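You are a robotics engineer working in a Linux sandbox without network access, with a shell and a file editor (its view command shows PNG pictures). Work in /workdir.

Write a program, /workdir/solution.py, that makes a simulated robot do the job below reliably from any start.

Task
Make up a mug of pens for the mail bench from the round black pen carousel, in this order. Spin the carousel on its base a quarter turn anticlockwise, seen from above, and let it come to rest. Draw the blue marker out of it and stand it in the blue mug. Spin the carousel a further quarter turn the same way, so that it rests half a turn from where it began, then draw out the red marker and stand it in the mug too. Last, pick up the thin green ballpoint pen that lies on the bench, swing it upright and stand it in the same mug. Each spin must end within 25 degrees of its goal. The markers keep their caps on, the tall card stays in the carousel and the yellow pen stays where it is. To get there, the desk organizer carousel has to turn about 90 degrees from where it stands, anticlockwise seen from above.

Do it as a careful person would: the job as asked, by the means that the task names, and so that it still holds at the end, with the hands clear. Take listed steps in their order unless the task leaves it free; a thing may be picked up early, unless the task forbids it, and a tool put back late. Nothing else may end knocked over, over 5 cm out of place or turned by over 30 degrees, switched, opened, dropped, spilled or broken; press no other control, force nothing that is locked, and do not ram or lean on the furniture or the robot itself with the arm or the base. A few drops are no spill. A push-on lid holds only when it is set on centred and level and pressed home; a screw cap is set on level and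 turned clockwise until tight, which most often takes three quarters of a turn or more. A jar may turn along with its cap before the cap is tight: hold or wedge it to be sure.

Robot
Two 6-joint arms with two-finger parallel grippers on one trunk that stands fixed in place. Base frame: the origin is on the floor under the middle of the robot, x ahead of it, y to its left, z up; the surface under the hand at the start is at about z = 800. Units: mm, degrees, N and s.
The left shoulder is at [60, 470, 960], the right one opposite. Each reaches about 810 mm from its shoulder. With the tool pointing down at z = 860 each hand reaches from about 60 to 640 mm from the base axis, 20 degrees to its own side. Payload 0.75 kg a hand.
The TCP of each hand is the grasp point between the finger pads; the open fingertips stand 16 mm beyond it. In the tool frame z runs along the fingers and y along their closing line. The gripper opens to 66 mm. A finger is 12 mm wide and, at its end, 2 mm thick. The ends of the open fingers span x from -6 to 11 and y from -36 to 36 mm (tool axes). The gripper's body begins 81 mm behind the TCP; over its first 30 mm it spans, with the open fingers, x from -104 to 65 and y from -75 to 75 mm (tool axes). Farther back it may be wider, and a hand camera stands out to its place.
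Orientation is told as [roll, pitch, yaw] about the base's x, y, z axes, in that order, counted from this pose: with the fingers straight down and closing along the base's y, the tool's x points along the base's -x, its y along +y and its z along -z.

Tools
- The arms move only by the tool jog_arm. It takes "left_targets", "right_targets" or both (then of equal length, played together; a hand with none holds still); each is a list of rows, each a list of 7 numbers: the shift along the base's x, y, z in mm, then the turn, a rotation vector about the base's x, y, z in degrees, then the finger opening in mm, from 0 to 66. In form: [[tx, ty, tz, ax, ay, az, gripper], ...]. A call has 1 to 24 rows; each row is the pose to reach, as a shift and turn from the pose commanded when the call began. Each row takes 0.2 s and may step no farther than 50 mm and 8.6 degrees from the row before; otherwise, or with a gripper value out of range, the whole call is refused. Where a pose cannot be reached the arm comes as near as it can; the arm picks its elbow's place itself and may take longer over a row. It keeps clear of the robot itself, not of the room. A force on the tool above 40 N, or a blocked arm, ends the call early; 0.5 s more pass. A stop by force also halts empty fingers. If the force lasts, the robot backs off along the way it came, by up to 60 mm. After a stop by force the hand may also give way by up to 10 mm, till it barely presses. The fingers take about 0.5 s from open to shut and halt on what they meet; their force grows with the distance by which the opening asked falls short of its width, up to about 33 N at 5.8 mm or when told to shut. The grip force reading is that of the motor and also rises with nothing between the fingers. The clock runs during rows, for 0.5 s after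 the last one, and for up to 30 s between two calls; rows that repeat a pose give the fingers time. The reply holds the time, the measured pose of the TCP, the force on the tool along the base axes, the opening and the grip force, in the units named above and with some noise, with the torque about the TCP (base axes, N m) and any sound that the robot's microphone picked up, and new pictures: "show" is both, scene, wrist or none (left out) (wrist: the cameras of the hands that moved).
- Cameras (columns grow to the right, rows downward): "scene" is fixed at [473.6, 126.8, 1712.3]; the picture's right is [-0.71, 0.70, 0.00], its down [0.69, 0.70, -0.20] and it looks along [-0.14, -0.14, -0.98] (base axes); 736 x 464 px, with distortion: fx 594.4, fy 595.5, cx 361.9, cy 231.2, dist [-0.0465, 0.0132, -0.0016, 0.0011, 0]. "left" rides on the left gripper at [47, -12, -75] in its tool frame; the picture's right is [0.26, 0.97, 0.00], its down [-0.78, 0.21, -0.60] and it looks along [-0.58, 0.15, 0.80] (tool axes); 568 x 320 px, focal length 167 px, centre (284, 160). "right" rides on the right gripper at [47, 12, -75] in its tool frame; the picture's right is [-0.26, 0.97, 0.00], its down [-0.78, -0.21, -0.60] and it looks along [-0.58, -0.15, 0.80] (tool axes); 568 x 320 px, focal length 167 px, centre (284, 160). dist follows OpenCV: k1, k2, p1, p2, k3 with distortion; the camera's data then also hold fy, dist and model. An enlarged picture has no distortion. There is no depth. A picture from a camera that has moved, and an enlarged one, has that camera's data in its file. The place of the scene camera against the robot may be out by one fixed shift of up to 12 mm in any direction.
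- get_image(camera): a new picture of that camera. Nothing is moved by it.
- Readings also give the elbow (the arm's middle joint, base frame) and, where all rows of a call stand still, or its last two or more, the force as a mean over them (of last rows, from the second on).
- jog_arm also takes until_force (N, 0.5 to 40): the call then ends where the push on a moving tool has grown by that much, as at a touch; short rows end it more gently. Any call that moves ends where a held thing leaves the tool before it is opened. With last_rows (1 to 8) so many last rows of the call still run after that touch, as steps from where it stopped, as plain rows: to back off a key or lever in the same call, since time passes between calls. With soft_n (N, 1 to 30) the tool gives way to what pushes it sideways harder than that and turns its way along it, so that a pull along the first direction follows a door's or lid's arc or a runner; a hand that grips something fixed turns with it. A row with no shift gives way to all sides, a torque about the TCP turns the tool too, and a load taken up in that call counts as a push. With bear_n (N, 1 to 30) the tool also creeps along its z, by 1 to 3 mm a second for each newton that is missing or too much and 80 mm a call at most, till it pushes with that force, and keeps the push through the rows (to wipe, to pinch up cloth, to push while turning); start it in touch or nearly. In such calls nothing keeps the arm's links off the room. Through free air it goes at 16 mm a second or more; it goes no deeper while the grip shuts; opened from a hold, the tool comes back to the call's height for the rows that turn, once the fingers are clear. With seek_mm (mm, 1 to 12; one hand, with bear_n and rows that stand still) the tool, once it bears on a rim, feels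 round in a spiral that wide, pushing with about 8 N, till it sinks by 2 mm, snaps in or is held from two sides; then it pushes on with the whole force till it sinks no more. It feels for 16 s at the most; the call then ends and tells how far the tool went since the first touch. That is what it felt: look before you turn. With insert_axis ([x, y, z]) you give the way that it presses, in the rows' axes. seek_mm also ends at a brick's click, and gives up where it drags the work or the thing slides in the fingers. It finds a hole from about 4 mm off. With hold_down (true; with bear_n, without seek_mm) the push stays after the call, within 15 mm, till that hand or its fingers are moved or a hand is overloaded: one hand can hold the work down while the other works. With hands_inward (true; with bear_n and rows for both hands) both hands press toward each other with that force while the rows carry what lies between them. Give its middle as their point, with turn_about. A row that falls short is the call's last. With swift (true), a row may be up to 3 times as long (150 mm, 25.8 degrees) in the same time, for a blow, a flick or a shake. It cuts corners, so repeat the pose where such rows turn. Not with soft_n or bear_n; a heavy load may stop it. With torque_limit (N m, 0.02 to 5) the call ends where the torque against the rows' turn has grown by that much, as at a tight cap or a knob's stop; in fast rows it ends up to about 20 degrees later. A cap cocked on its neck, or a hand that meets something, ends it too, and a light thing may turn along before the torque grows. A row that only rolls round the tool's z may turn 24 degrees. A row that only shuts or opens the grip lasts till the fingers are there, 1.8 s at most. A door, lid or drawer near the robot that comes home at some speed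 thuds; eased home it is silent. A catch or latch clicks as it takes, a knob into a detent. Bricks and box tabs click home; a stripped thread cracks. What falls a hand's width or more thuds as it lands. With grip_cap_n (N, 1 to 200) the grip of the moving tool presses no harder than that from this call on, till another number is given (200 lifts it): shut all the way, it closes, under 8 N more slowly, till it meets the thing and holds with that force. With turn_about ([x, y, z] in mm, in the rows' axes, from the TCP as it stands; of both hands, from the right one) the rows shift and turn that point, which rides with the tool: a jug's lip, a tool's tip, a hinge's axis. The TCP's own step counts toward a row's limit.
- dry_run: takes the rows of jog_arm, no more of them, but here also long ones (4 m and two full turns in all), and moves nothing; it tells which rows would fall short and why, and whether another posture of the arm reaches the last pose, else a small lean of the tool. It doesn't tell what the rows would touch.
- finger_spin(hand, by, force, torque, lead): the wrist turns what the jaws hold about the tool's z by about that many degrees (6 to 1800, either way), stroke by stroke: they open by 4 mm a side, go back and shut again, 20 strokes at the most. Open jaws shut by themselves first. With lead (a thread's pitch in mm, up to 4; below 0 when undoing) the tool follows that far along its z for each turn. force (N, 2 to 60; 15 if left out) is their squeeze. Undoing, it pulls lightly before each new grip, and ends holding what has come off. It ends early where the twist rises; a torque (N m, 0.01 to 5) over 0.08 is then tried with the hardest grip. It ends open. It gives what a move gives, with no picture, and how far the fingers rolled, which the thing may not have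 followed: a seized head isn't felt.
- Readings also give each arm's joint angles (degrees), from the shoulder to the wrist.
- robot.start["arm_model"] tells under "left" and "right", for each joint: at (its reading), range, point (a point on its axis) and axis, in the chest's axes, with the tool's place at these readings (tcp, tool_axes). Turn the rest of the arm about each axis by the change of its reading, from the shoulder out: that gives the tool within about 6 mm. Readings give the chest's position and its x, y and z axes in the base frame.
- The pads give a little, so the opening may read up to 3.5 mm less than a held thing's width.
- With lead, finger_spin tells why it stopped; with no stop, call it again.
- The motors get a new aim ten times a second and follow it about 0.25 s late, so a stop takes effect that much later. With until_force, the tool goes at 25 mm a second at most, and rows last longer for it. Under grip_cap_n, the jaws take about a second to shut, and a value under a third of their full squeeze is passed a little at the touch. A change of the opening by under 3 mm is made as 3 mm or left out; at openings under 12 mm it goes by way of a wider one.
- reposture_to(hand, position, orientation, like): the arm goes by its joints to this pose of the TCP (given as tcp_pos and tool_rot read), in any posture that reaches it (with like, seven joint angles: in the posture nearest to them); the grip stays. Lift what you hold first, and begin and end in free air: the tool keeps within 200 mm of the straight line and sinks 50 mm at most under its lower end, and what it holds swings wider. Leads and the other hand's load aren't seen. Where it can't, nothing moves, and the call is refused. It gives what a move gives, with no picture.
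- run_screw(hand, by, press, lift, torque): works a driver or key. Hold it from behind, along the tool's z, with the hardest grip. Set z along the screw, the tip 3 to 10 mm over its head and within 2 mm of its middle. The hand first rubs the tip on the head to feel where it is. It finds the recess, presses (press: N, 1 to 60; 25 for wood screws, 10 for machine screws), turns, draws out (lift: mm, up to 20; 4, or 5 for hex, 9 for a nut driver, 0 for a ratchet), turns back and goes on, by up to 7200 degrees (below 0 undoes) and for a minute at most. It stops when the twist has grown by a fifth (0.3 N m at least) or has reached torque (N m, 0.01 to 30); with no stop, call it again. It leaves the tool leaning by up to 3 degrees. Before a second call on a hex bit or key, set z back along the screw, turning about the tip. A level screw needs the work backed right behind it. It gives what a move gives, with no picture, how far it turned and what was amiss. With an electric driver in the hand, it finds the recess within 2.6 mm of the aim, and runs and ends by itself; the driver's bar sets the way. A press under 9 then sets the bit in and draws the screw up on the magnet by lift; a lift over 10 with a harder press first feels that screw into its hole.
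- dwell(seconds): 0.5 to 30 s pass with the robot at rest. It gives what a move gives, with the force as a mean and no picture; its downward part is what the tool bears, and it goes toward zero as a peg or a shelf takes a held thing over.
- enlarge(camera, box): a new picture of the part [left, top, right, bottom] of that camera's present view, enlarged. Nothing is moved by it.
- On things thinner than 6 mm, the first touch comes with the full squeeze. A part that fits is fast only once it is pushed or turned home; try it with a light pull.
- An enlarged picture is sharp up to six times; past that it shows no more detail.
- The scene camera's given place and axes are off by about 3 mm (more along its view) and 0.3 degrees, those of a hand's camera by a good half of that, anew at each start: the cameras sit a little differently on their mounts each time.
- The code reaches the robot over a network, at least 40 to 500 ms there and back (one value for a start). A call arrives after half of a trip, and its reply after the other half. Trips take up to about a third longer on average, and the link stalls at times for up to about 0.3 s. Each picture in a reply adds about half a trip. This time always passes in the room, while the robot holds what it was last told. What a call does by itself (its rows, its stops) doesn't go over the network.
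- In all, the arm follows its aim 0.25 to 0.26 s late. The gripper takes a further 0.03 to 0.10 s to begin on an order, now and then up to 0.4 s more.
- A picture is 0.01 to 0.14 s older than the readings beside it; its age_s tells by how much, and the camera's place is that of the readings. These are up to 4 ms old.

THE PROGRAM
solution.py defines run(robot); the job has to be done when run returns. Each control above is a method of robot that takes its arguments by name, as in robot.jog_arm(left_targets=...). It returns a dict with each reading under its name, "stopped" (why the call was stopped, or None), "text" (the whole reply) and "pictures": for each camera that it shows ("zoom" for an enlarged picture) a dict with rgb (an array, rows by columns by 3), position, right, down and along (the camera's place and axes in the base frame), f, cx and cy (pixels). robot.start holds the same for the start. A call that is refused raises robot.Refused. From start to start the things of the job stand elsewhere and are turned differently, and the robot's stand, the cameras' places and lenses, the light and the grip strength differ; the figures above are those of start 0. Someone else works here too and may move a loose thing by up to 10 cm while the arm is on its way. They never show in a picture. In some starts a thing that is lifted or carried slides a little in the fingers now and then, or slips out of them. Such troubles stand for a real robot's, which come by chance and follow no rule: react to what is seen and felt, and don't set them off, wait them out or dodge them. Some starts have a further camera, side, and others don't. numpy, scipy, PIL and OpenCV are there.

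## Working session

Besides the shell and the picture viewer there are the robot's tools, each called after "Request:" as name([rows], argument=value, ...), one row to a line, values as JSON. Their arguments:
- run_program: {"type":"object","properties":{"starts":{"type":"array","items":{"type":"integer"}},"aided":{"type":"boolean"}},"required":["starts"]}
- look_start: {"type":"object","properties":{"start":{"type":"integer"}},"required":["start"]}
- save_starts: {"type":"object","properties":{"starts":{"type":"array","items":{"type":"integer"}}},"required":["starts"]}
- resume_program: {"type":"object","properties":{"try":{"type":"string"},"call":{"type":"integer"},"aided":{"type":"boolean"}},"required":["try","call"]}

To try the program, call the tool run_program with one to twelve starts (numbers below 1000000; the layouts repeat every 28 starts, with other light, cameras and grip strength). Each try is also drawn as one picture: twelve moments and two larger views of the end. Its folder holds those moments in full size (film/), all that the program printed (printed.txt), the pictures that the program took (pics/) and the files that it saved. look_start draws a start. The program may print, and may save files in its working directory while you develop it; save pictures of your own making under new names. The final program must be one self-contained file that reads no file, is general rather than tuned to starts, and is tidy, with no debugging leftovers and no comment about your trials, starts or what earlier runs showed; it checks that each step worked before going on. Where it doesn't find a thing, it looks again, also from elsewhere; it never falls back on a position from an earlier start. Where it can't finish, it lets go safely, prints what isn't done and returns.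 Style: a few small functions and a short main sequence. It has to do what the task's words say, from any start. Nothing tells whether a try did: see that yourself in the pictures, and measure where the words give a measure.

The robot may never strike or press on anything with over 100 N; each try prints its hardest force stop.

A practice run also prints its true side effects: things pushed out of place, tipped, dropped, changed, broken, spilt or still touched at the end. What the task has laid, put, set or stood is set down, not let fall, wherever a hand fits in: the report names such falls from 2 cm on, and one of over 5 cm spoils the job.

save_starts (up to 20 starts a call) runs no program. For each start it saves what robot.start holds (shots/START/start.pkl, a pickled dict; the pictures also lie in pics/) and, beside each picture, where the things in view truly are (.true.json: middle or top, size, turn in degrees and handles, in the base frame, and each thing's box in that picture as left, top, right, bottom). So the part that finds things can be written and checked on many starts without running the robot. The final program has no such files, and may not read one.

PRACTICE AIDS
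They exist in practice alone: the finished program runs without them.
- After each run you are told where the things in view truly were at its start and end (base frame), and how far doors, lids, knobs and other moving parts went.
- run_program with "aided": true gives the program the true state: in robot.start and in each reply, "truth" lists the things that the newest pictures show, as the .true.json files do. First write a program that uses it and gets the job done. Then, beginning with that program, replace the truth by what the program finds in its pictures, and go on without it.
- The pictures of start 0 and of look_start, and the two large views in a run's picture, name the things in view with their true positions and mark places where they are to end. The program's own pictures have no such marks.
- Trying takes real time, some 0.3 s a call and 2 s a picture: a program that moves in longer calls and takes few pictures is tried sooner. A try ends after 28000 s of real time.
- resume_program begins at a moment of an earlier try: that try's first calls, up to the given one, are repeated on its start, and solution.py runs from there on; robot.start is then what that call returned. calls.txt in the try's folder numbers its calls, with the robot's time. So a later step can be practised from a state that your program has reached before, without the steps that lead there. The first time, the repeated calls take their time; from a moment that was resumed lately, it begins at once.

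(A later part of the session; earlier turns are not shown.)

Request:
run_program(starts=[10,11,2,0,5,1], aided=true)

```text
start 10: the program ran to its end; ended at 451 s after 267 calls; force stops 0; side effects: none; picture: runs/017_start10/film.png
truly, at the start (base frame, mm): desk organizer carousel middle [608.0, -31.0, 900.0], turned to 0.0 degrees (shut 0.0, open 360.0); marker pen middle [640.0, 60.0, 914.0], turned -180.0 degrees; mug top [414.0, 225.0, 807.0], turned -27.0 degrees; marker pen middle [610.0, -120.0, 914.0], turned -180.0 degrees; ballpoint pen middle [400.0, 100.0, 805.0], turned -180.0 degrees; mug middle [430.0, 217.0, 847.0], turned -27.0 degrees; rate chart middle [549.0, -30.0, 999.0], turned 90.0 degrees; ballpoint pen middle [347.0, -105.0, 805.0], turned -180.0 degrees; marker cap middle [610.0, -120.0, 1001.0], turned -180.0 degrees; marker cap middle [640.0, 60.0, 1001.0], turned -180.0 degrees; desk organizer middle [580.0, -30.0, 810.0], turned 90.0 degrees; clipped report middle [640.0, 310.0, 801.0], turned -180.0 degrees; mail bench middle drawer middle [491.0, 0.0, 675.0], slid to 0.0 (shut 0.0, open 357.0); parcel middle [650.0, -290.0, 830.0], turned -94.0 degrees
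truly, at the end (base frame, mm): desk organizer carousel middle [552.0, -25.0, 900.0], turned to 170.7 degrees (shut 0.0, open 360.0); marker pen middle [511.0, -109.0, 914.0], turned -10.0 degrees; mug top [414.0, 225.0, 807.0], turned -27.0 degrees; marker pen middle [434.0, 217.0, 887.0], turned 14.0 degrees; ballpoint pen middle [394.0, 238.0, 877.0], turned -8.0 degrees; envelope middle [420.0, -500.0, 801.0], turned 90.0 degrees; envelope middle [420.0, 600.0, 801.0], turned 90.0 degrees; marker cap middle [464.0, 185.0, 963.0], turned 14.0 degrees; marker cap middle [511.0, -109.0, 1001.0], turned -10.0 degrees; mug middle [430.0, 217.0, 847.0], turned -27.0 degrees; ballpoint pen middle [347.0, -105.0, 805.0], turned -180.0 degrees
truly, parts that move: desk organizer carousel turns from 0 (shut) to 360 (open) degrees: 0 at the start, 0 to 170.7 on the way, 170.7 at the end; mail bench middle drawer slides from 0 (shut) to 357 (open) mm: 0 at the start, 0 to 0 on the way, 0 at the end; postage meter ink cover turns from 0 (shut) to 100 (open) degrees: -0 at the start, -0 to -0 on the way, -0 at the end; postage meter start key slides from 0 (shut) to 3 (open) mm: -0 at the start, -0 to -0 on the way, -0 at the end; postage meter zero key slides from 0 (shut) to 3 (open) mm: -0 at the start, -0 to -0 on the way, -0 at the end
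6 807. ] up% [ 1.5 -7.  99.7] | foot err [  7.1 -17.5  -3.8] top err [-58.2  41.4  22.5]
  [262] survey_mug    left  blue marker s=0.05 foot [409.2 229.2 807. ] up% [15.8 21.2 96.5] | foot err [  5.3 -19.9  -3.8] top err [-31.5  95.4  15.9]
  [263] survey_mug    left  red marker  s=0.57 foot [412.6 261.7 807. ] up% [ 27.1 -39.1  88. ] | foot err [ 8.7 12.6 -3.8] top err [-5.5  7.4 -1.1]
  [263] survey_mug    left  green pen   s=0.58 foot [394.  242.1 807. ] up% [ -2.4   1.5 100. ] | mid err [-1.7  5.1 -0. ] foot err [-0.   4.1  0. ] true yaw,tilt,z [ -8.  90. 807.] az 148
  [265] find          scene carousel    s=0.30 foot [581.1 -24.7 800. ] up% [  0.   0. 100.] 
  [266] find          scene carousel    s=0.24 foot [580.2 -24.7 800. ] up% [  0.   0. 100.] 
  [267] angle 176 true [170.7]
Done: the carousel is half a turn round, and both markers and the green pen stand in the mug.

start 11: the program ran to its end; ended at 391 s after 230 calls; force stops 0; side effects: marker pen was dropped, not set down; picture: runs/017_start11/film.png
truly, at the start (base frame, mm): desk organizer carousel middle [608.0, -31.0, 900.0], turned to 0.0 degrees (shut 0.0, open 360.0); marker pen middle [640.0, 60.0, 914.0], turned -180.0 degrees; mug top [410.0, 223.0, 807.0], turned 112.0 degrees; marker pen middle [610.0, -120.0, 914.0], turned -180.0 degrees; ballpoint pen middle [342.0, 49.0, 805.0], turned 85.0 degrees; mug middle [403.0, 240.0, 847.0], turned 112.0 degrees; weighing dish middle [440.0, -700.0, 821.0], turned 90.0 degrees; rate chart middle [549.0, -30.0, 999.0], turned 90.0 degrees; open mailing carton middle [440.0, -880.0, 835.0], turned -90.0 degrees; ballpoint pen middle [347.0, -105.0, 805.0], turned -180.0 degrees; marker cap middle [640.0, 60.0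, 1001.0], turned -180.0 degrees; envelope middle [420.0, -500.0, 801.0], turned 90.0 degrees; desk organizer middle [580.0, -30.0, 810.0], turned 90.0 degrees; marker cap middle [610.0, -120.0, 1001.0], turned -180.0 degrees; mail bench middle drawer middle [491.0, 0.0, 675.0], slid to 0.0 (shut 0.0, open 357.0); clipped report middle [640.0, 310.0, 801.0], turned -180.0 degrees
truly, at the end (base frame, mm): desk organizer carousel middle [566.0, -33.0, 900.0], turned to 180.8 degrees (shut 0.0, open 360.0); marker pen middle [418.0, 274.0, 888.0], turned -32.0 degrees; mug top [410.0, 223.0, 807.0], turned 112.0 degrees; marker pen middle [429.0, 219.0, 886.0], turned -16.0 degrees; ballpoint pen middle [424.0, 205.0, 875.0], turned 169.0 degrees; marker cap middle [418.0, 274.0, 975.0], turned -32.0 degrees; envelope middle [420.0, -500.0, 801.0], turned 90.0 degrees; envelope middle [420.0, 600.0, 801.0], turned 90.0 degrees; marker cap middle [474.0, 208.0, 960.0], turned -16.0 degrees; mug middle [403.0, 240.0, 847.0], turned 112.0 degrees; ballpoint pen middle [347.0, -105.0, 805.0], turned -180.0 degrees
truly, parts that move: desk organizer carousel turns from 0 (shut) to 360 (open) degrees: 0 at the start, 0 to 180.8 on the way, 180.8 at the end; mail bench middle drawer slides from 0 (shut) to 357 (open) mm: 0 at the start, 0 to 0 on the way, 0 at the end; mail bench right drawer slides from 0 (shut) to 357 (open) mm: 0 at the start, 0 to 0 on the way, 0 at the end; postage meter ink cover turns from 0 (shut) to 100 (open) degrees: -0 at the start, -0 to -0 on the way, -0 at the end; postage meter start key slides from 0 (shut) to 3 (open) mm: -0 at the start, -0 to -0 on the way, -0 at the end; postage meter zero key slides from 0 (shut) to 3 (open) mm: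 -0 at the start, -0 to -0 on the way, -0 at the end
 210.  786.5] up% [13.7  4.6 98.9] | foot err [ -7.3 -13.  -13.5] top err [  5.7  -8.6 -14.5]
  [226] survey_mug    right blue marker s=0.34 foot [398.2 228.9 807. ] up% [ 8.8 25.  96.4] | foot err [-19.8 -45.1   7. ] top err [-2.1  4.9 -0.2]
  [226] survey_mug    right red marker  s=0.41 foot [377.7 237.3 807. ] up% [ 51.9 -14.3  84.3] | foot err [-5.9  7.2 -4.4] top err [-5.2  3.8 -5.4]
  [226] survey_mug    right green pen   s=0.61 foot [386.7 195.2 807. ] up% [39.9  5.4 91.5] | mid err [-9.4 -6.1 -3.9] foot err [-13.8 -14.4  -2.2] true yaw,tilt,z [169.  70. 807.] az 8
  [228] find          scene carousel    s=0.74 foot [591.9 -29.4 800. ] up% [  0.   0. 100.] 
  [229] find          scene carousel    s=0.62 foot [590.3 -29.1 800. ] up% [  0.   0. 100.] 
  [230] angle 180 true [180.8]
Done: the carousel is half a turn round, and both markers and the green pen stand in the mug.

start 2: the program ran to its end; ended at 486 s after 312 calls; force stops 0; side effects: none; picture: runs/017_start2/film.png
truly, at the start (base frame, mm): desk organizer carousel middle [608.0, -31.0, 900.0], turned to 0.0 degrees (shut 0.0, open 360.0); marker pen middle [640.0, 60.0, 914.0], turned 180.0 degrees; mug top [458.0, 300.0, 807.0], turned -74.0 degrees; ballpoint pen middle [379.0, 166.0, 805.0], turned -177.0 degrees; ballpoint pen middle [347.0, -105.0, 805.0], turned -180.0 degrees; mug middle [463.0, 283.0, 847.0], turned -74.0 degrees; rate chart middle [549.0, -30.0, 999.0], turned 90.0 degrees; marker cap middle [610.0, -120.0, 1001.0], turned 180.0 degrees; marker cap middle [640.0, 60.0, 1001.0], turned 180.0 degrees; desk organizer middle [580.0, -30.0, 810.0], turned 90.0 degrees; clipped report middle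 [640.0, 310.0, 801.0], turned -180.0 degrees; mail bench middle drawer middle [491.0, 0.0, 675.0], slid to 0.0 (shut 0.0, open 357.0); parcel middle [650.0, -290.0, 830.0], turned -94.0 degrees
truly, at the end (base frame, mm): desk organizer carousel middle [552.0, -30.0, 900.0], turned to 181.4 degrees (shut 0.0, open 360.0); marker pen middle [478.0, 299.0, 886.0], turned -33.0 degrees; mug top [458.0, 301.0, 807.0], turned -75.0 degrees; marker pen middle [473.0, 282.0, 889.0], turned 47.0 degrees; ballpoint pen middle [461.0, 328.0, 877.0], turned -148.0 degrees; envelope middle [420.0, -500.0, 801.0], turned 90.0 degrees; marker cap middle [512.0, 270.0, 965.0], turned 47.0 degrees; marker cap middle [522.0, 286.0, 961.0], turned -33.0 degrees; envelope middle [420.0, 600.0, 801.0], turned 90.0 degrees; mug middle [463.0, 284.0, 847.0], turned -75.0 degrees; ballpoint pen middle [347.0, -105.0, 805.0], turned -180.0 degrees
truly, parts that move: desk organizer carousel turns from 0 (shut) to 360 (open) degrees: 0 at the start, 0 to 181.4 on the way, 181.4 at the end; mail bench middle drawer slides from 0 (shut) to 357 (open) mm: 0 at the start, 0 to 0 on the way, 0 at the end; mail bench left drawer slides from 0 (shut) to 357 (open) mm: 0 at the start, 0 to 0 on the way, 0 at the end; postage meter ink cover turns from 0 (shut) to 100 (open) degrees: -0 at the start, -0 to -0 on the way, -0 at the end; postage meter start key slides from 0 (shut) to 3 (open) mm: -0 at the start, -0 to -0 on the way, -0 at the end; postage meter zero key slides from 0 (shut) to 3 (open) mm: -0 at the start, -0 to -0 on the way, -0 at the end; postage meter clear key slides from 0 (shut) to 3 (open) mm: -0 at the start, -0 to -0 on the way, -0 at the end
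807. ] up% [  6.5 -55.3  83. ] | foot err [25.2 36.  -4.5] top err [-52.2 -46.9 -14.6]
  [306] survey_mug    left  blue marker s=0.77 foot [471.8 278.7 807. ] up% [36.9  1.5 92.9] | foot err [ 37.8 -33.3  -3.9] top err [11.5 -0.7 11.3]
  [307] survey_mug    left  red marker  s=0.68 foot [448.6 298.8 807. ] up% [ 41.6 -15.3  89.6] | foot err [15.4  4.6 -4.5] top err [ 8.3  1.8 -1.4]
  [307] survey_mug    left  green pen   s=0.67 foot [429.7 304.6 807. ] up% [31.8 19.  92.9] | mid err [ -9.  -10.1  -5. ] foot err [-30.3 -22.8  -0. ] true yaw,tilt,z [-148.   91.  807.] az 31
  [310] find          scene carousel    s=0.55 foot [592.  -35.8 800. ] up% [  0.   0. 100.] 
  [311] find          scene carousel    s=0.62 foot [591.9 -32.5 800. ] up% [  0.   0. 100.] 
  [312] angle 176 true [181.4]
Done: the carousel is half a turn round, and both markers and the green pen stand in the mug.

start 0: the program ran to its end; ended at 471 s after 296 calls; force stops 0; side effects: none; picture: runs/017_start0/film.png
truly, at the start (base frame, mm): desk organizer carousel middle [558.0, -31.0, 900.0], turned to 0.0 degrees (shut 0.0, open 360.0); marker pen middle [590.0, 60.0, 914.0], turned -180.0 degrees; mug top [393.0, 208.0, 807.0], turned -16.0 degrees; marker pen middle [560.0, -120.0, 914.0], turned -180.0 degrees; ballpoint pen middle [315.0, 113.0, 805.0], turned 91.0 degrees; rate chart middle [499.0, -30.0, 999.0], turned 90.0 degrees; ballpoint pen middle [297.0, -105.0, 805.0], turned -180.0 degrees; marker cap middle [560.0, -120.0, 1001.0], turned -180.0 degrees; mug middle [410.0, 203.0, 847.0], turned -16.0 degrees; desk organizer middle [530.0, -30.0, 810.0], turned 90.0 degrees; marker cap middle [590.0, 60.0, 1001.0], turned -180.0 degrees; parcel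 middle [600.0, -290.0, 830.0], turned -94.0 degrees; envelope middle [370.0, -500.0, 801.0], turned 90.0 degrees; clipped report middle [590.0, 310.0, 801.0], turned -180.0 degrees
truly, at the end (base frame, mm): desk organizer carousel middle [502.0, -28.0, 900.0], turned to 177.2 degrees (shut 0.0, open 360.0); marker pen middle [413.0, 205.0, 886.0], turned -80.0 degrees; mug top [393.0, 208.0, 807.0], turned -16.0 degrees; marker pen middle [533.0, 258.0, 812.0], turned 76.0 degrees; ballpoint pen middle [315.0, 113.0, 805.0], turned 91.0 degrees; envelope middle [370.0, -500.0, 801.0], turned 90.0 degrees; envelope middle [370.0, 600.0, 801.0], turned 90.0 degrees; marker cap middle [458.0, 195.0, 960.0], turned -80.0 degrees; ballpoint pen middle [297.0, -105.0, 805.0], turned -180.0 degrees; mug middle [410.0, 203.0, 847.0], turned -16.0 degrees; weighing dish middle [390.0, -700.0, 821.0], turned 90.0 degrees
truly, parts that move: desk organizer carousel turns from 0 (shut) to 360 (open) degrees: 0 at the start, 0 to 177.2 on the way, 177.2 at the end; postage meter ink cover turns from 0 (shut) to 100 (open) degrees: -0 at the start, -0 to -0 on the way, -0 at the end; postage meter start key slides from 0 (shut) to 3 (open) mm: -0 at the start, -0 to -0 on the way, -0 at the end; postage meter zero key slides from 0 (shut) to 3 (open) mm: -0 at the start, -0 to -0 on the way, -0 at the end; mail bench middle drawer slides from 0 (shut) to 357 (open) mm: 0 at the start, 0 to 0 on the way, 0 at the end
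 [ 96.3 -16.   -7.3] top err [ 193.1   10.1 -177. ]
  [291] find          right red marker  s=0.17 foot [500.  192.3 808.5] up% [100.   -0.2   0. ] | foot err [132.4 -22.8  -2.8] top err [ 229.1   -0.2 -172.6]
  [292] find          right red marker  s=0.13 foot [494.6 189.3 813.2] up% [99.8 -6.2  0. ] | foot err [127.  -25.8   1.9] top err [ 223.4  -15.2 -167.8]
  [294] find          right red marker  s=0.26 foot [460.2 195.3 808.5] up% [99.8  5.5  0. ] | foot err [ 92.7 -19.8  -2.8] top err [ 189.1   14.2 -172.6]
  [295] find          right red marker  s=0.22 foot [458.7 202.4 806.2] up% [100.    1.1   0. ] | foot err [ 91.1 -12.7  -5.1] top err [ 187.9   12.3 -174.8]
Setback while trying to stand the red marker in the mug: the red marker is not to be seen
Not done: stand the red marker in the mug; stand the green pen in the mug; see that the carousel still rests at half a turn

start 5: the program ran to its end; ended at 556 s after 333 calls; force stops 0; side effects: ballpoint pen on the floor; picture: runs/017_start5/film.png
truly, at the start (base frame, mm): desk organizer carousel middle [608.0, -31.0, 900.0], turned to 0.0 degrees (shut 0.0, open 360.0); marker pen middle [640.0, 60.0, 914.0], turned 180.0 degrees; mug top [444.0, 282.0, 807.0], turned -180.0 degrees; marker pen middle [610.0, -120.0, 914.0], turned 180.0 degrees; ballpoint pen middle [349.0, 152.0, 805.0], turned 62.0 degrees; ballpoint pen middle [347.0, -105.0, 805.0], turned -180.0 degrees; rate chart middle [549.0, -30.0, 999.0], turned 90.0 degrees; marker cap middle [610.0, -120.0, 1001.0], turned 180.0 degrees; mug middle [426.0, 282.0, 847.0], turned -180.0 degrees; desk organizer middle [580.0, -30.0, 810.0], turned 90.0 degrees; marker cap middle [640.0, 60.0, 1001.0], turned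 180.0 degrees; mail bench middle drawer middle [491.0, 0.0, 675.0], slid to 0.0 (shut 0.0, open 357.0); parcel middle [650.0, -290.0, 830.0], turned -94.0 degrees; envelope middle [420.0, -500.0, 801.0], turned 90.0 degrees
truly, at the end (base frame, mm): desk organizer carousel middle [552.0, -26.0, 900.0], turned to 173.9 degrees (shut 0.0, open 360.0); marker pen middle [464.0, 282.0, 886.0], turned -60.0 degrees; mug top [444.0, 282.0, 807.0], turned -180.0 degrees; marker pen middle [465.0, 299.0, 895.0], turned 50.0 degrees; ballpoint pen middle [425.0, 40.0, 5.0], turned 128.0 degrees; marker cap middle [477.0, 294.0, 981.0], turned 50.0 degrees; marker cap middle [510.0, 288.0, 961.0], turned -60.0 degrees; envelope middle [420.0, -500.0, 801.0], turned 90.0 degrees; envelope middle [420.0, 600.0, 801.0], turned 90.0 degrees; mug middle [426.0, 282.0, 847.0], turned -180.0 degrees; ballpoint pen middle [347.0, -105.0, 805.0], turned -180.0 degrees
truly, parts that move: desk organizer carousel turns from 0 (shut) to 360 (open) degrees: 0 at the start, 0 to 173.9 on the way, 173.9 at the end; mail bench middle drawer slides from 0 (shut) to 357 (open) mm: 0 at the start, 0 to 0 on the way, 0 at the end; mail bench left drawer slides from 0 (shut) to 357 (open) mm: 0 at the start, 0 to 0 on the way, 0 at the end; postage meter ink cover turns from 0 (shut) to 100 (open) degrees: -0 at the start, -0 to -0 on the way, -0 at the end; postage meter start key slides from 0 (shut) to 3 (open) mm: -0 at the start, -0 to -0 on the way, -0 at the end; postage meter zero key slides from 0 (shut) to 3 (open) mm: -0 at the start, -0 to -0 on the way, -0 at the end
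5 -17.2   0. ] | mid err [232.2 403.9   0. ] foot err [231.2 416.    0. ] true yaw,tilt,z [-180.    0.  800.] az -170
  [329] find          right green pen   s=0.33 foot [784.1 459.8 712.9] up% [-99.9  -3.8   0. ] | mid err [367.1 562.2 -92.1] foot err [367.1 564.8 -92.1] true yaw,tilt,z [-180.    0.  800.] az -178
  [331] find          right green pen   s=0.16 foot [682.6 326.7 805. ] up% [-98.1  19.4   0. ] | mid err [266.9 445.3   0. ] foot err [265.6 431.7   0. ] true yaw,tilt,z [-180.    0.  800.] az 169
  [332] find          right green pen   s=0.19 foot [679.6 321.5 811. ] up% [-98.1  19.3   0. ] | mid err [263.9 440.    6. ] foot err [262.6 426.5   6. ] true yaw,tilt,z [-180.    0.  800.] az 169
Setback while trying to stand the green pen in the mug: the green pen is not to be seen
Not done: stand the green pen in the mug; see that the carousel still rests at half a turn

start 1: the program ran to its end; ended at 346 s after 206 calls; force stops 0; side effects: ballpoint pen was dropped, not set down; picture: runs/017_start1/film.png
truly, at the start (base frame, mm): desk organizer carousel middle [608.0, -31.0, 900.0], turned to 0.0 degrees (shut 0.0, open 360.0); marker pen middle [640.0, 60.0, 914.0], turned -180.0 degrees; mug top [484.0, 239.0, 807.0], turned -108.0 degrees; marker pen middle [610.0, -120.0, 914.0], turned -180.0 degrees; ballpoint pen middle [334.0, 5.0, 805.0], turned -78.0 degrees; mug middle [478.0, 222.0, 847.0], turned -108.0 degrees; ballpoint pen middle [347.0, -105.0, 805.0], turned -180.0 degrees; rate chart middle [549.0, -30.0, 999.0], turned 90.0 degrees; marker cap middle [610.0, -120.0, 1001.0], turned -180.0 degrees; marker cap middle [640.0, 60.0, 1001.0], turned -180.0 degrees; desk organizer middle [580.0, -30.0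, 810.0], turned 90.0 degrees; clipped report middle [640.0, 310.0, 801.0], turned -180.0 degrees; mail bench middle drawer middle [491.0, 0.0, 675.0], slid to 0.0 (shut 0.0, open 357.0); parcel middle [650.0, -290.0, 830.0], turned -94.0 degrees; envelope middle [420.0, -500.0, 801.0], turned 90.0 degrees
truly, at the end (base frame, mm): desk organizer carousel middle [552.0, -27.0, 900.0], turned to 175.6 degrees (shut 0.0, open 360.0); marker pen middle [540.0, -91.0, 912.0], turned -19.0 degrees; mug top [484.0, 239.0, 807.0], turned -108.0 degrees; marker pen middle [503.0, 247.0, 887.0], turned 43.0 degrees; ballpoint pen middle [483.0, 262.0, 887.0], turned -130.0 degrees; envelope middle [420.0, -500.0, 801.0], turned 90.0 degrees; envelope middle [420.0, 600.0, 801.0], turned 90.0 degrees; marker cap middle [548.0, 253.0, 961.0], turned 43.0 degrees; ballpoint pen middle [347.0, -105.0, 805.0], turned -180.0 degrees; mug middle [478.0, 222.0, 847.0], turned -108.0 degrees
truly, parts that move: desk organizer carousel turns from 0 (shut) to 360 (open) degrees: 0 at the start, 0 to 175.6 on the way, 175.6 at the end; mail bench middle drawer slides from 0 (shut) to 357 (open) mm: 0 at the start, 0 to 0 on the way, 0 at the end; postage meter ink cover turns from 0 (shut) to 100 (open) degrees: -0 at the start, -0 to -0 on the way, -0 at the end; postage meter start key slides from 0 (shut) to 3 (open) mm: -0 at the start, -0 to -0 on the way, -0 at the end; postage meter zero key slides from 0 (shut) to 3 (open) mm: -0 at the start, -0 to -0 on the way, -0 at the end; postage meter clear key slides from 0 (shut) to 3 (open) mm: -0 at the start, -0 to -0 on the way, -0 at the end
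% [-18.8   9.6  97.7] | foot err [32.4 -5.  -5. ] top err [-108.9    0.4   20. ]
  [201] survey_mug    left  blue marker s=0.43 foot [468.4 196.1 807. ] up% [-24.1  47.5  84.7] | foot err [ 11.  -44.8  -5. ] top err [-140.8   36.3   -6.1]
  [202] survey_mug    left  red marker  s=0.67 foot [470.6 247.6 807. ] up% [45.   2.8 89.3] | foot err [13.2  6.6 -5. ] top err [-0.4 -1.7  3. ]
  [202] survey_mug    left  green pen   s=0.69 foot [449.2 227.4 807. ] up% [36.8 37.2 85.2] | mid err [ -8.1  -8.5 -20.3] foot err [-15.5 -12.8 -16.1] true yaw,tilt,z [-130.  114.  827.] az 45
  [204] find          scene carousel    s=0.65 foot [581.  -32.9 800. ] up% [  0.   0. 100.] 
  [205] find          scene carousel    s=0.66 foot [580.9 -33.4 800. ] up% [  0.   0. 100.] 
  [206] angle 171 true [175.6]
Done: the carousel is half a turn round, and both markers and the green pen stand in the mug.
```

```bash
cd /workdir; ls; ls my; cat my/mk.sh; cat my/core_a.py
```

```text
my
pics
runs
shots
solution.py
start0
a.png
b.png
base.py
c.png
car.py
core_a.py
core_a_v1.py
core_a_v2.py
core_b.py
core_b_v1.py
core_b_v2.py
d.png
dev.py
fault.py
kin.py
lib.py
mk.sh
montage.py
mugset.pkl
mugset.py
o1.txt
o2.txt
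ov.py
ovaim.py
p1.py
p2.py
p3.py
pr.sh
replay.py
sol.py
stats.py
t_aim.py
t_aim2.py
t_base.py
t_draw.py
t_mug.py
t_pen.py
t_reg.py
t_sight.py
t_sight2.py
t_single.py
tab.py
test_a.py
test_b.py
test_plan.py
tri.py
#!/bin/bash
cd /workdir; cat my/core_a.py my/core_b.py > my/sol.py
if [ "$1" = final ]; then cp my/sol.py solution.py; else cat my/sol.py my/dev.py > solution.py; fi
python3 -m pyflakes my/sol.py 2>/dev/null; python3 -c "import solution"; wc -l my/sol.py
"""Make up a mug of pens from the pen carousel.

The right hand spins the carousel and lends its camera, the left hand carries the pens.
Things are found by fitting their outlines to the colours in the pictures.
Lengths are in mm and angles in degrees, in the robot's base frame.
"""
from collections import namedtuple

import cv2
import numpy as np
from scipy.spatial.transform import Rotation

RNG = np.random.default_rng(0)
UP = np.array([0.0, 0.0, 1.0])
BENCH = 800.0

# A shape is a stack of coloured bands, measured from its top. A band with a lid has a top face of its colour;
# one that is cut from a longer band lacks an edge at its start (0) or its end (1).
Band = namedtuple("Band", "colour start end radius lid cuts", defaults=[()])
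Shape = namedtuple("Shape", "name length radius bands taper", defaults=[0])
BLUE = Shape("blue marker", 200, 8.5, (Band("blue", 0, 50, 9.5, True), Band("blue", 53, 130, 8.5, False)))
RED = Shape("red marker", 200, 8.5, (Band("red", 0, 50, 9.5, True), Band("red", 53, 130, 8.5, False)))
GREEN = Shape("green pen", 140, 5, (Band("green", 7.5, 132.5, 4.4, True),))  # either end may be the top
MUG = Shape("mug", 95, 39, (Band("not wood", 0, 90, 39, True),), 0.03)  # as seen from above
MUG_WALL = Shape("mug", 95, 39, (Band("blue", 1, 91, 38.5, False),), 0.04)  # as seen from the side
BASE = Shape("carousel", 20, 165, (Band("not wood", 0, 3, 164, True),))
MUG_FLOOR, MUG_RIM, MUG_FLOOR_RADIUS, MUG_BORE = BENCH + 7, BENCH + MUG.length, 32.0, 35.0

# The carousel in its own frame, whose x axis runs from the card's cup to the fin between the markers' cups.
Cup = namedtuple("Cup", "x y rim")
PLATE, CUP_HALF = BENCH + 26, 40.0
CARD_CUP = Cup(-60, 0, BENCH + 254)
CUPS = {BLUE: Cup(45, 75, BENCH + 176), RED: Cup(45, -75, BENCH + 196)}
SEATS = {BLUE: (60, 90, PLATE), RED: (30, -90, PLATE)}

DOWN = np.diag([-1.0, 1.0, -1.0])
SHOULDERS = {"left": np.array([60.0, 470.0, 960.0]), "right": np.array([60.0, -470.0, 960.0])}
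PARKED = {"left": ((260, 480, 1130), 0, 20), "right": ((260, -400, 1100), 10, 20)}  # place, azimuth, tilt
LOOKOUTS = (((230, -60, 1080), 60, 25), ((230, -200, 1080), 40, 25), ((230, 40, 1080), 45, 25))
OPEN, FINGERTIP = 66, 16  # the widest gap; how far the fingertips stand beyond the TCP
PEN_GRIP = 22  # how far from its end a lying pen is pinched
LIMB, WRIST, REACH = 303, 200, 570  # upper arm and forearm; wrist to TCP; shoulder to wrist at most


class Setback(Exception):
    """A step went wrong and may be tried again."""


# ---------------------------------------------------------------- geometry

def unit(v):
    return v / np.maximum(np.linalg.norm(v, axis=-1, keepdims=True), 1e-9)


def dot(a, b):
    return np.sum(a * b, axis=-1)


def level(azimuth):
    """Level unit vectors at these azimuths."""
    a = np.radians(azimuth)
    return np.stack([np.cos(a), np.sin(a), np.zeros_like(a)], -1)


def azimuth_of(v):
    return np.degrees(np.arctan2(v[..., 1], v[..., 0]))


def wrap(angle):
    return (angle + 180) % 360 - 180


def turn(angle):
    """Rotation matrices about the vertical."""
    return Rotation.from_rotvec(np.multiply.outer(angle, UP), degrees=True).as_matrix()


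class Rod(namedtuple("Rod", "shape foot up")):
    """A round thing, or an array of guesses at one: the middle of its foot and its axis."""

    def point(self, below_top):
        return self.foot + (self.shape.length - below_top) * self.up

    def moved(self, axes, shift):
        return Rod(self.shape, self.foot @ axes.T + shift, self.up @ axes.T)

    def end_for_end(self):
        """The same thing, with its top counted as its foot."""
        length = self.shape.length
        bands = [band._replace(start=length - band.end, end=length - band.start) for band in self.shape.bands]
        return Rod(self.shape._replace(bands=tuple(bands)), self.point(0), -self.up)


def evolve(score, guesses, rounds=30, keep=40):
    """The best parameters that differential evolution finds from these guesses, and their score."""
    scores = np.concatenate([score(batch) for batch in np.array_split(guesses, 1 + len(guesses) // 1000)])
    for _ in range(rounds):
        best = np.argsort(-scores)[:keep]
        guesses, scores = guesses[best], scores[best]
        a, b, c = RNG.integers(len(best), size=(3, 6 * keep))
        children = guesses[a] + RNG.uniform(0.1, 1.0, (len(a), 1)) * (guesses[b] - guesses[c])
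        guesses, scores = np.r_[guesses, children], np.r_[scores, score(children)]
    return guesses[scores.argmax()], scores.max()


# ---------------------------------------------------------------- seeing

def colour_maps(rgb):
    """For each colour of interest, how surely each pixel has it (0 to 1)."""
    def ramp(value, low, high):
        return np.clip((value - low) / (high - low), 0, 1)

    r, g, b = np.log(cv2.GaussianBlur(rgb.astype(np.float32), (0, 0), 0.7) + 6).transpose(2, 0, 1)
    not_wood = ramp(b - r, -0.55, -0.3)
    bright = ramp(g - float(np.percentile(g, 85)), -0.8, -0.4)
    blue = ramp(b - r, 0.0, 0.4) * ramp(b - g, 0.03, 0.18)
    return {"blue": blue,
            "red": ramp(r + b - 2 * g, 0.15, 0.55) * ramp(r - g, 0.3, 0.6),
            "green": ramp(g - r, -0.1, 0.2) * ramp(g - b, 0.05, 0.25),
            "not wood": not_wood,
            "black": not_wood * (1 - bright) * (1 - blue),
            "card": np.maximum(not_wood * bright, blue)}


class View:
    """An undistorted picture with its camera."""

    def __init__(self, picture):
        self.eye = np.array(picture["position"], float)
        self.axes = np.array([picture["right"], picture["down"], picture["along"]], float)
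        self.focal, self.centre = picture["f"], np.array([picture["cx"], picture["cy"]])
        self.size = np.array(picture["rgb"].shape[1::-1])
        self.maps = colour_maps(picture["rgb"])

    def corrected(self, axes, shift):
        """Move the camera by a rigid motion."""
        self.eye, self.axes = axes @ self.eye + shift, self.axes @ axes.T
        return self

    def pixels(self, points):
        seen = (points - self.eye) @ self.axes.T
        return self.centre + self.focal * seen[..., :2] / np.maximum(seen[..., 2:], 1.0)

    def colour_at(self, colour, pixels):
        grid = np.clip(pixels - 0.5, -9, 9999).astype(np.float32).reshape(len(pixels), -1, 2)
        values = cv2.remap(self.maps[colour], grid, None, cv2.INTER_LINEAR, None, cv2.BORDER_REPLICATE)
        return values.reshape(pixels.shape[:-1])


def outline(rods, band, eye):
    """For each rod, a closed line of points round what the eye sees of a band; and which of them lie on an edge."""
    to_eye = eye - rods.point(band.start)
    height = dot(to_eye, rods.up)[:, None]
    across = to_eye - height * rods.up + 1e-6
    edge = np.arccos(np.minimum(band.radius / np.linalg.norm(across, axis=1, keepdims=True), 1))
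    arc, side = np.linspace(-1, 1, 11), np.linspace(0, 1, 12)[1:-1]
    upper = np.where(band.lid & (height > 0), -np.pi - (np.pi - edge) * arc, edge * arc)
    angle = np.hstack([upper, edge + 0 * side, -edge * arc, -edge + 0 * side])[..., None]
    share = np.r_[0 * arc, side, 1 + 0 * arc, 1 - side]
    below = band.start + (band.end - band.start) * share
    front, up = unit(across)[:, None], rods.up[:, None]
    outward = np.cos(angle) * front + np.sin(angle) * np.cross(up, front)
    middles = rods.foot[:, None] + (rods.shape.length - below)[:, None] * up
    return middles + (band.radius - rods.shape.taper * below)[:, None] * outward, ~np.isin(share, band.cuts)


def likeness(view, rods):
    """How well each rod's outline parts its colours from what lies around them (1 at best)."""
    scale = view.focal / np.median(np.linalg.norm(rods.foot - view.eye, axis=1))
    total = length = 0
    for band in rods.shape.bands:
        points, on_edge = outline(rods, band, view.eye)
        line = view.pixels(points)
        step = np.roll(line, -1, 1) - np.roll(line, 1, 1)
        shown = np.all((line > 2) & (line < view.size - 2), -1)
        weight = np.minimum(np.linalg.norm(step, axis=-1), view.size[1] / 4) * on_edge
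        inward = unit(step[..., ::-1] * [-1, 1])
        for offset in np.geomspace(1, max(0.5 * scale * min(band.radius, 25), 2), 3):
            contrast = (view.colour_at(band.colour, line + offset * inward)
                        - view.colour_at(band.colour, line - offset * inward))
            total, length = total + dot(contrast, weight * shown), length + weight.sum(1)
    return total / length


def fit(views, guesses, trust=0.004):
    """The rod that fits the views best, within the spread of the guesses, and its likeness."""
    start = np.c_[guesses.foot, 100 * guesses.up]
    mean, firmness = start.mean(0), np.linalg.pinv(np.cov(start.T), 1e-8)

    def seen(p):
        return np.mean([likeness(view, Rod(guesses.shape, p[:, :3], unit(p[:, 3:]))) for view in views], 0)

    best, _ = evolve(lambda p: seen(p) - trust * dot((p - mean) @ firmness, p - mean), start)
    return Rod(guesses.shape, best[:3], unit(best[3:])), seen(best[None])[0]


def on_wood(shape):
    """The shape of a pen on the bench, where its pale parts show too."""
    tip = min(min(band.start, shape.length - band.end) for band in shape.bands)
    whole = Band("not wood", tip, shape.length - tip, shape.bands[-1].radius, True)
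    return shape._replace(bands=(*shape.bands, whole))


def part_of(shape, start, end):
    """The part of a shape between two distances from its top."""
    bands = [band._replace(start=max(band.start, start), end=min(band.end, end),
                           cuts=tuple(np.flatnonzero([start > band.start, end < band.end]))) for band in shape.bands]
    return shape._replace(bands=tuple(band for band in bands if band.start < band.end))


def slid_to_end(view, rod):
    """A lying rod, slid along its axis so that its first band starts where the view shows that colour to start."""
    band, along = rod.shape.bands[0], np.arange(-70.0, 90.0)
    across = np.outer(np.linspace(-1, 1, 7), band.radius * np.cross(UP, rod.up))
    coloured = view.colour_at(band.colour, view.pixels(rod.point(along[:, None, None]) + across)).max(1)
    start = along[np.cumsum(coloured - 0.5).argmin()] + 0.5
    return rod._replace(foot=rod.foot + (band.start - start) * rod.up)


def guesses_near(rod, shift, tilt, count=3000):
    """Guesses that shift a rod's top and tilt its axis by about this much."""
    up = unit(rod.up + np.radians(tilt) * RNG.normal(size=(count, 3)))
    return Rod(rod.shape, rod.point(0) + shift * RNG.normal(size=(count, 3)) - rod.shape.length * up, up)


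def guesses_about(rod, shift, sight=np.zeros(3), count=3000):
    """Guesses that slide and turn a rod on the bench, and move it along a line of sight."""
    up = turn(RNG.normal(0, 4, count)) @ rod.up
    middle = rod.point(rod.shape.length / 2) + RNG.normal(0, shift, (count, 3)) * (1, 1, 0)
    return Rod(rod.shape, middle + RNG.normal(size=(count, 1)) * sight - rod.shape.length / 2 * up, up)


def guesses_standing(shape, low, high, count=4000):
    """Guesses at an upright thing anywhere on a patch of the bench."""
    return Rod(shape, RNG.uniform([*low, BENCH], [*high, BENCH], (count, 3)), np.tile(UP, (count, 1)))


def guesses_lying(shape, view, low, high):
    """Guesses at a pen lying anywhere on a patch of the bench, along which the view shows its colour."""
    height = BENCH + shape.radius
    up = level(RNG.uniform(0, 360, (16, 30000)))
    foot = RNG.uniform([*low, height], [*high, height], up.shape) - shape.length / 2 * up
    rods = Rod(shape, foot, up)
    hits = sum(view.colour_at(shape.bands[0].colour, view.pixels(rods.point(s))) for s in (10, 40, 70, 95, 120))
    best = np.argsort(-hits.ravel())[:4000]
    return Rod(on_wood(shape), foot.reshape(-1, 3)[best], up.reshape(-1, 3)[best])


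def guesses_leaning(shape, floor, rim, radius, count=6000):
    """Guesses at a pen that stands in a cup, upright or leaning."""
    low, high = radius * np.sqrt(RNG.uniform(size=(2, count, 1))) * level(RNG.uniform(0, 360, (2, count)))
    return Rod(shape, floor + low, unit(high - low + (rim - floor[2]) * UP))


def carousel_angle(view, markers, pivot, angles):
    """The angle, out of these, that best fits the carousel's card, its cups and the caps of the markers in it."""
    axes = turn(angles)

    def share(colour, points):
        return view.colour_at(colour, view.pixels(np.array(points) @ axes.transpose(0, 2, 1) + pivot)).mean(1)

    def card(ys):
        return [(-22 + 0.16 * z, y, CARD_CUP.rim + z) for z in range(10, 115, 8) for y in ys]

    rims = [(cup.x + 34 * u, cup.y + 34 * v, cup.rim - z) for cup in (CARD_CUP, *CUPS.values())
            for u in (-1, 0, 1) for v in (-1, 0, 1) if u or v for z in (4, 20)]
    score = share("black", rims) + share("card", card((-31, -15, 0, 15, 31))) - 0.5 * share("card", card((-42, 42)))
    for shape in markers:
        x, y, z = SEATS[shape]
        cap = [(x + u, y + v, z + shape.length - w) for u in (-6, 0, 6) for v in (-6, 0, 6) for w in (2, 10, 20)]
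        score = score + share(shape.bands[0].colour, cap)
    return angles[score.argmax()]
```

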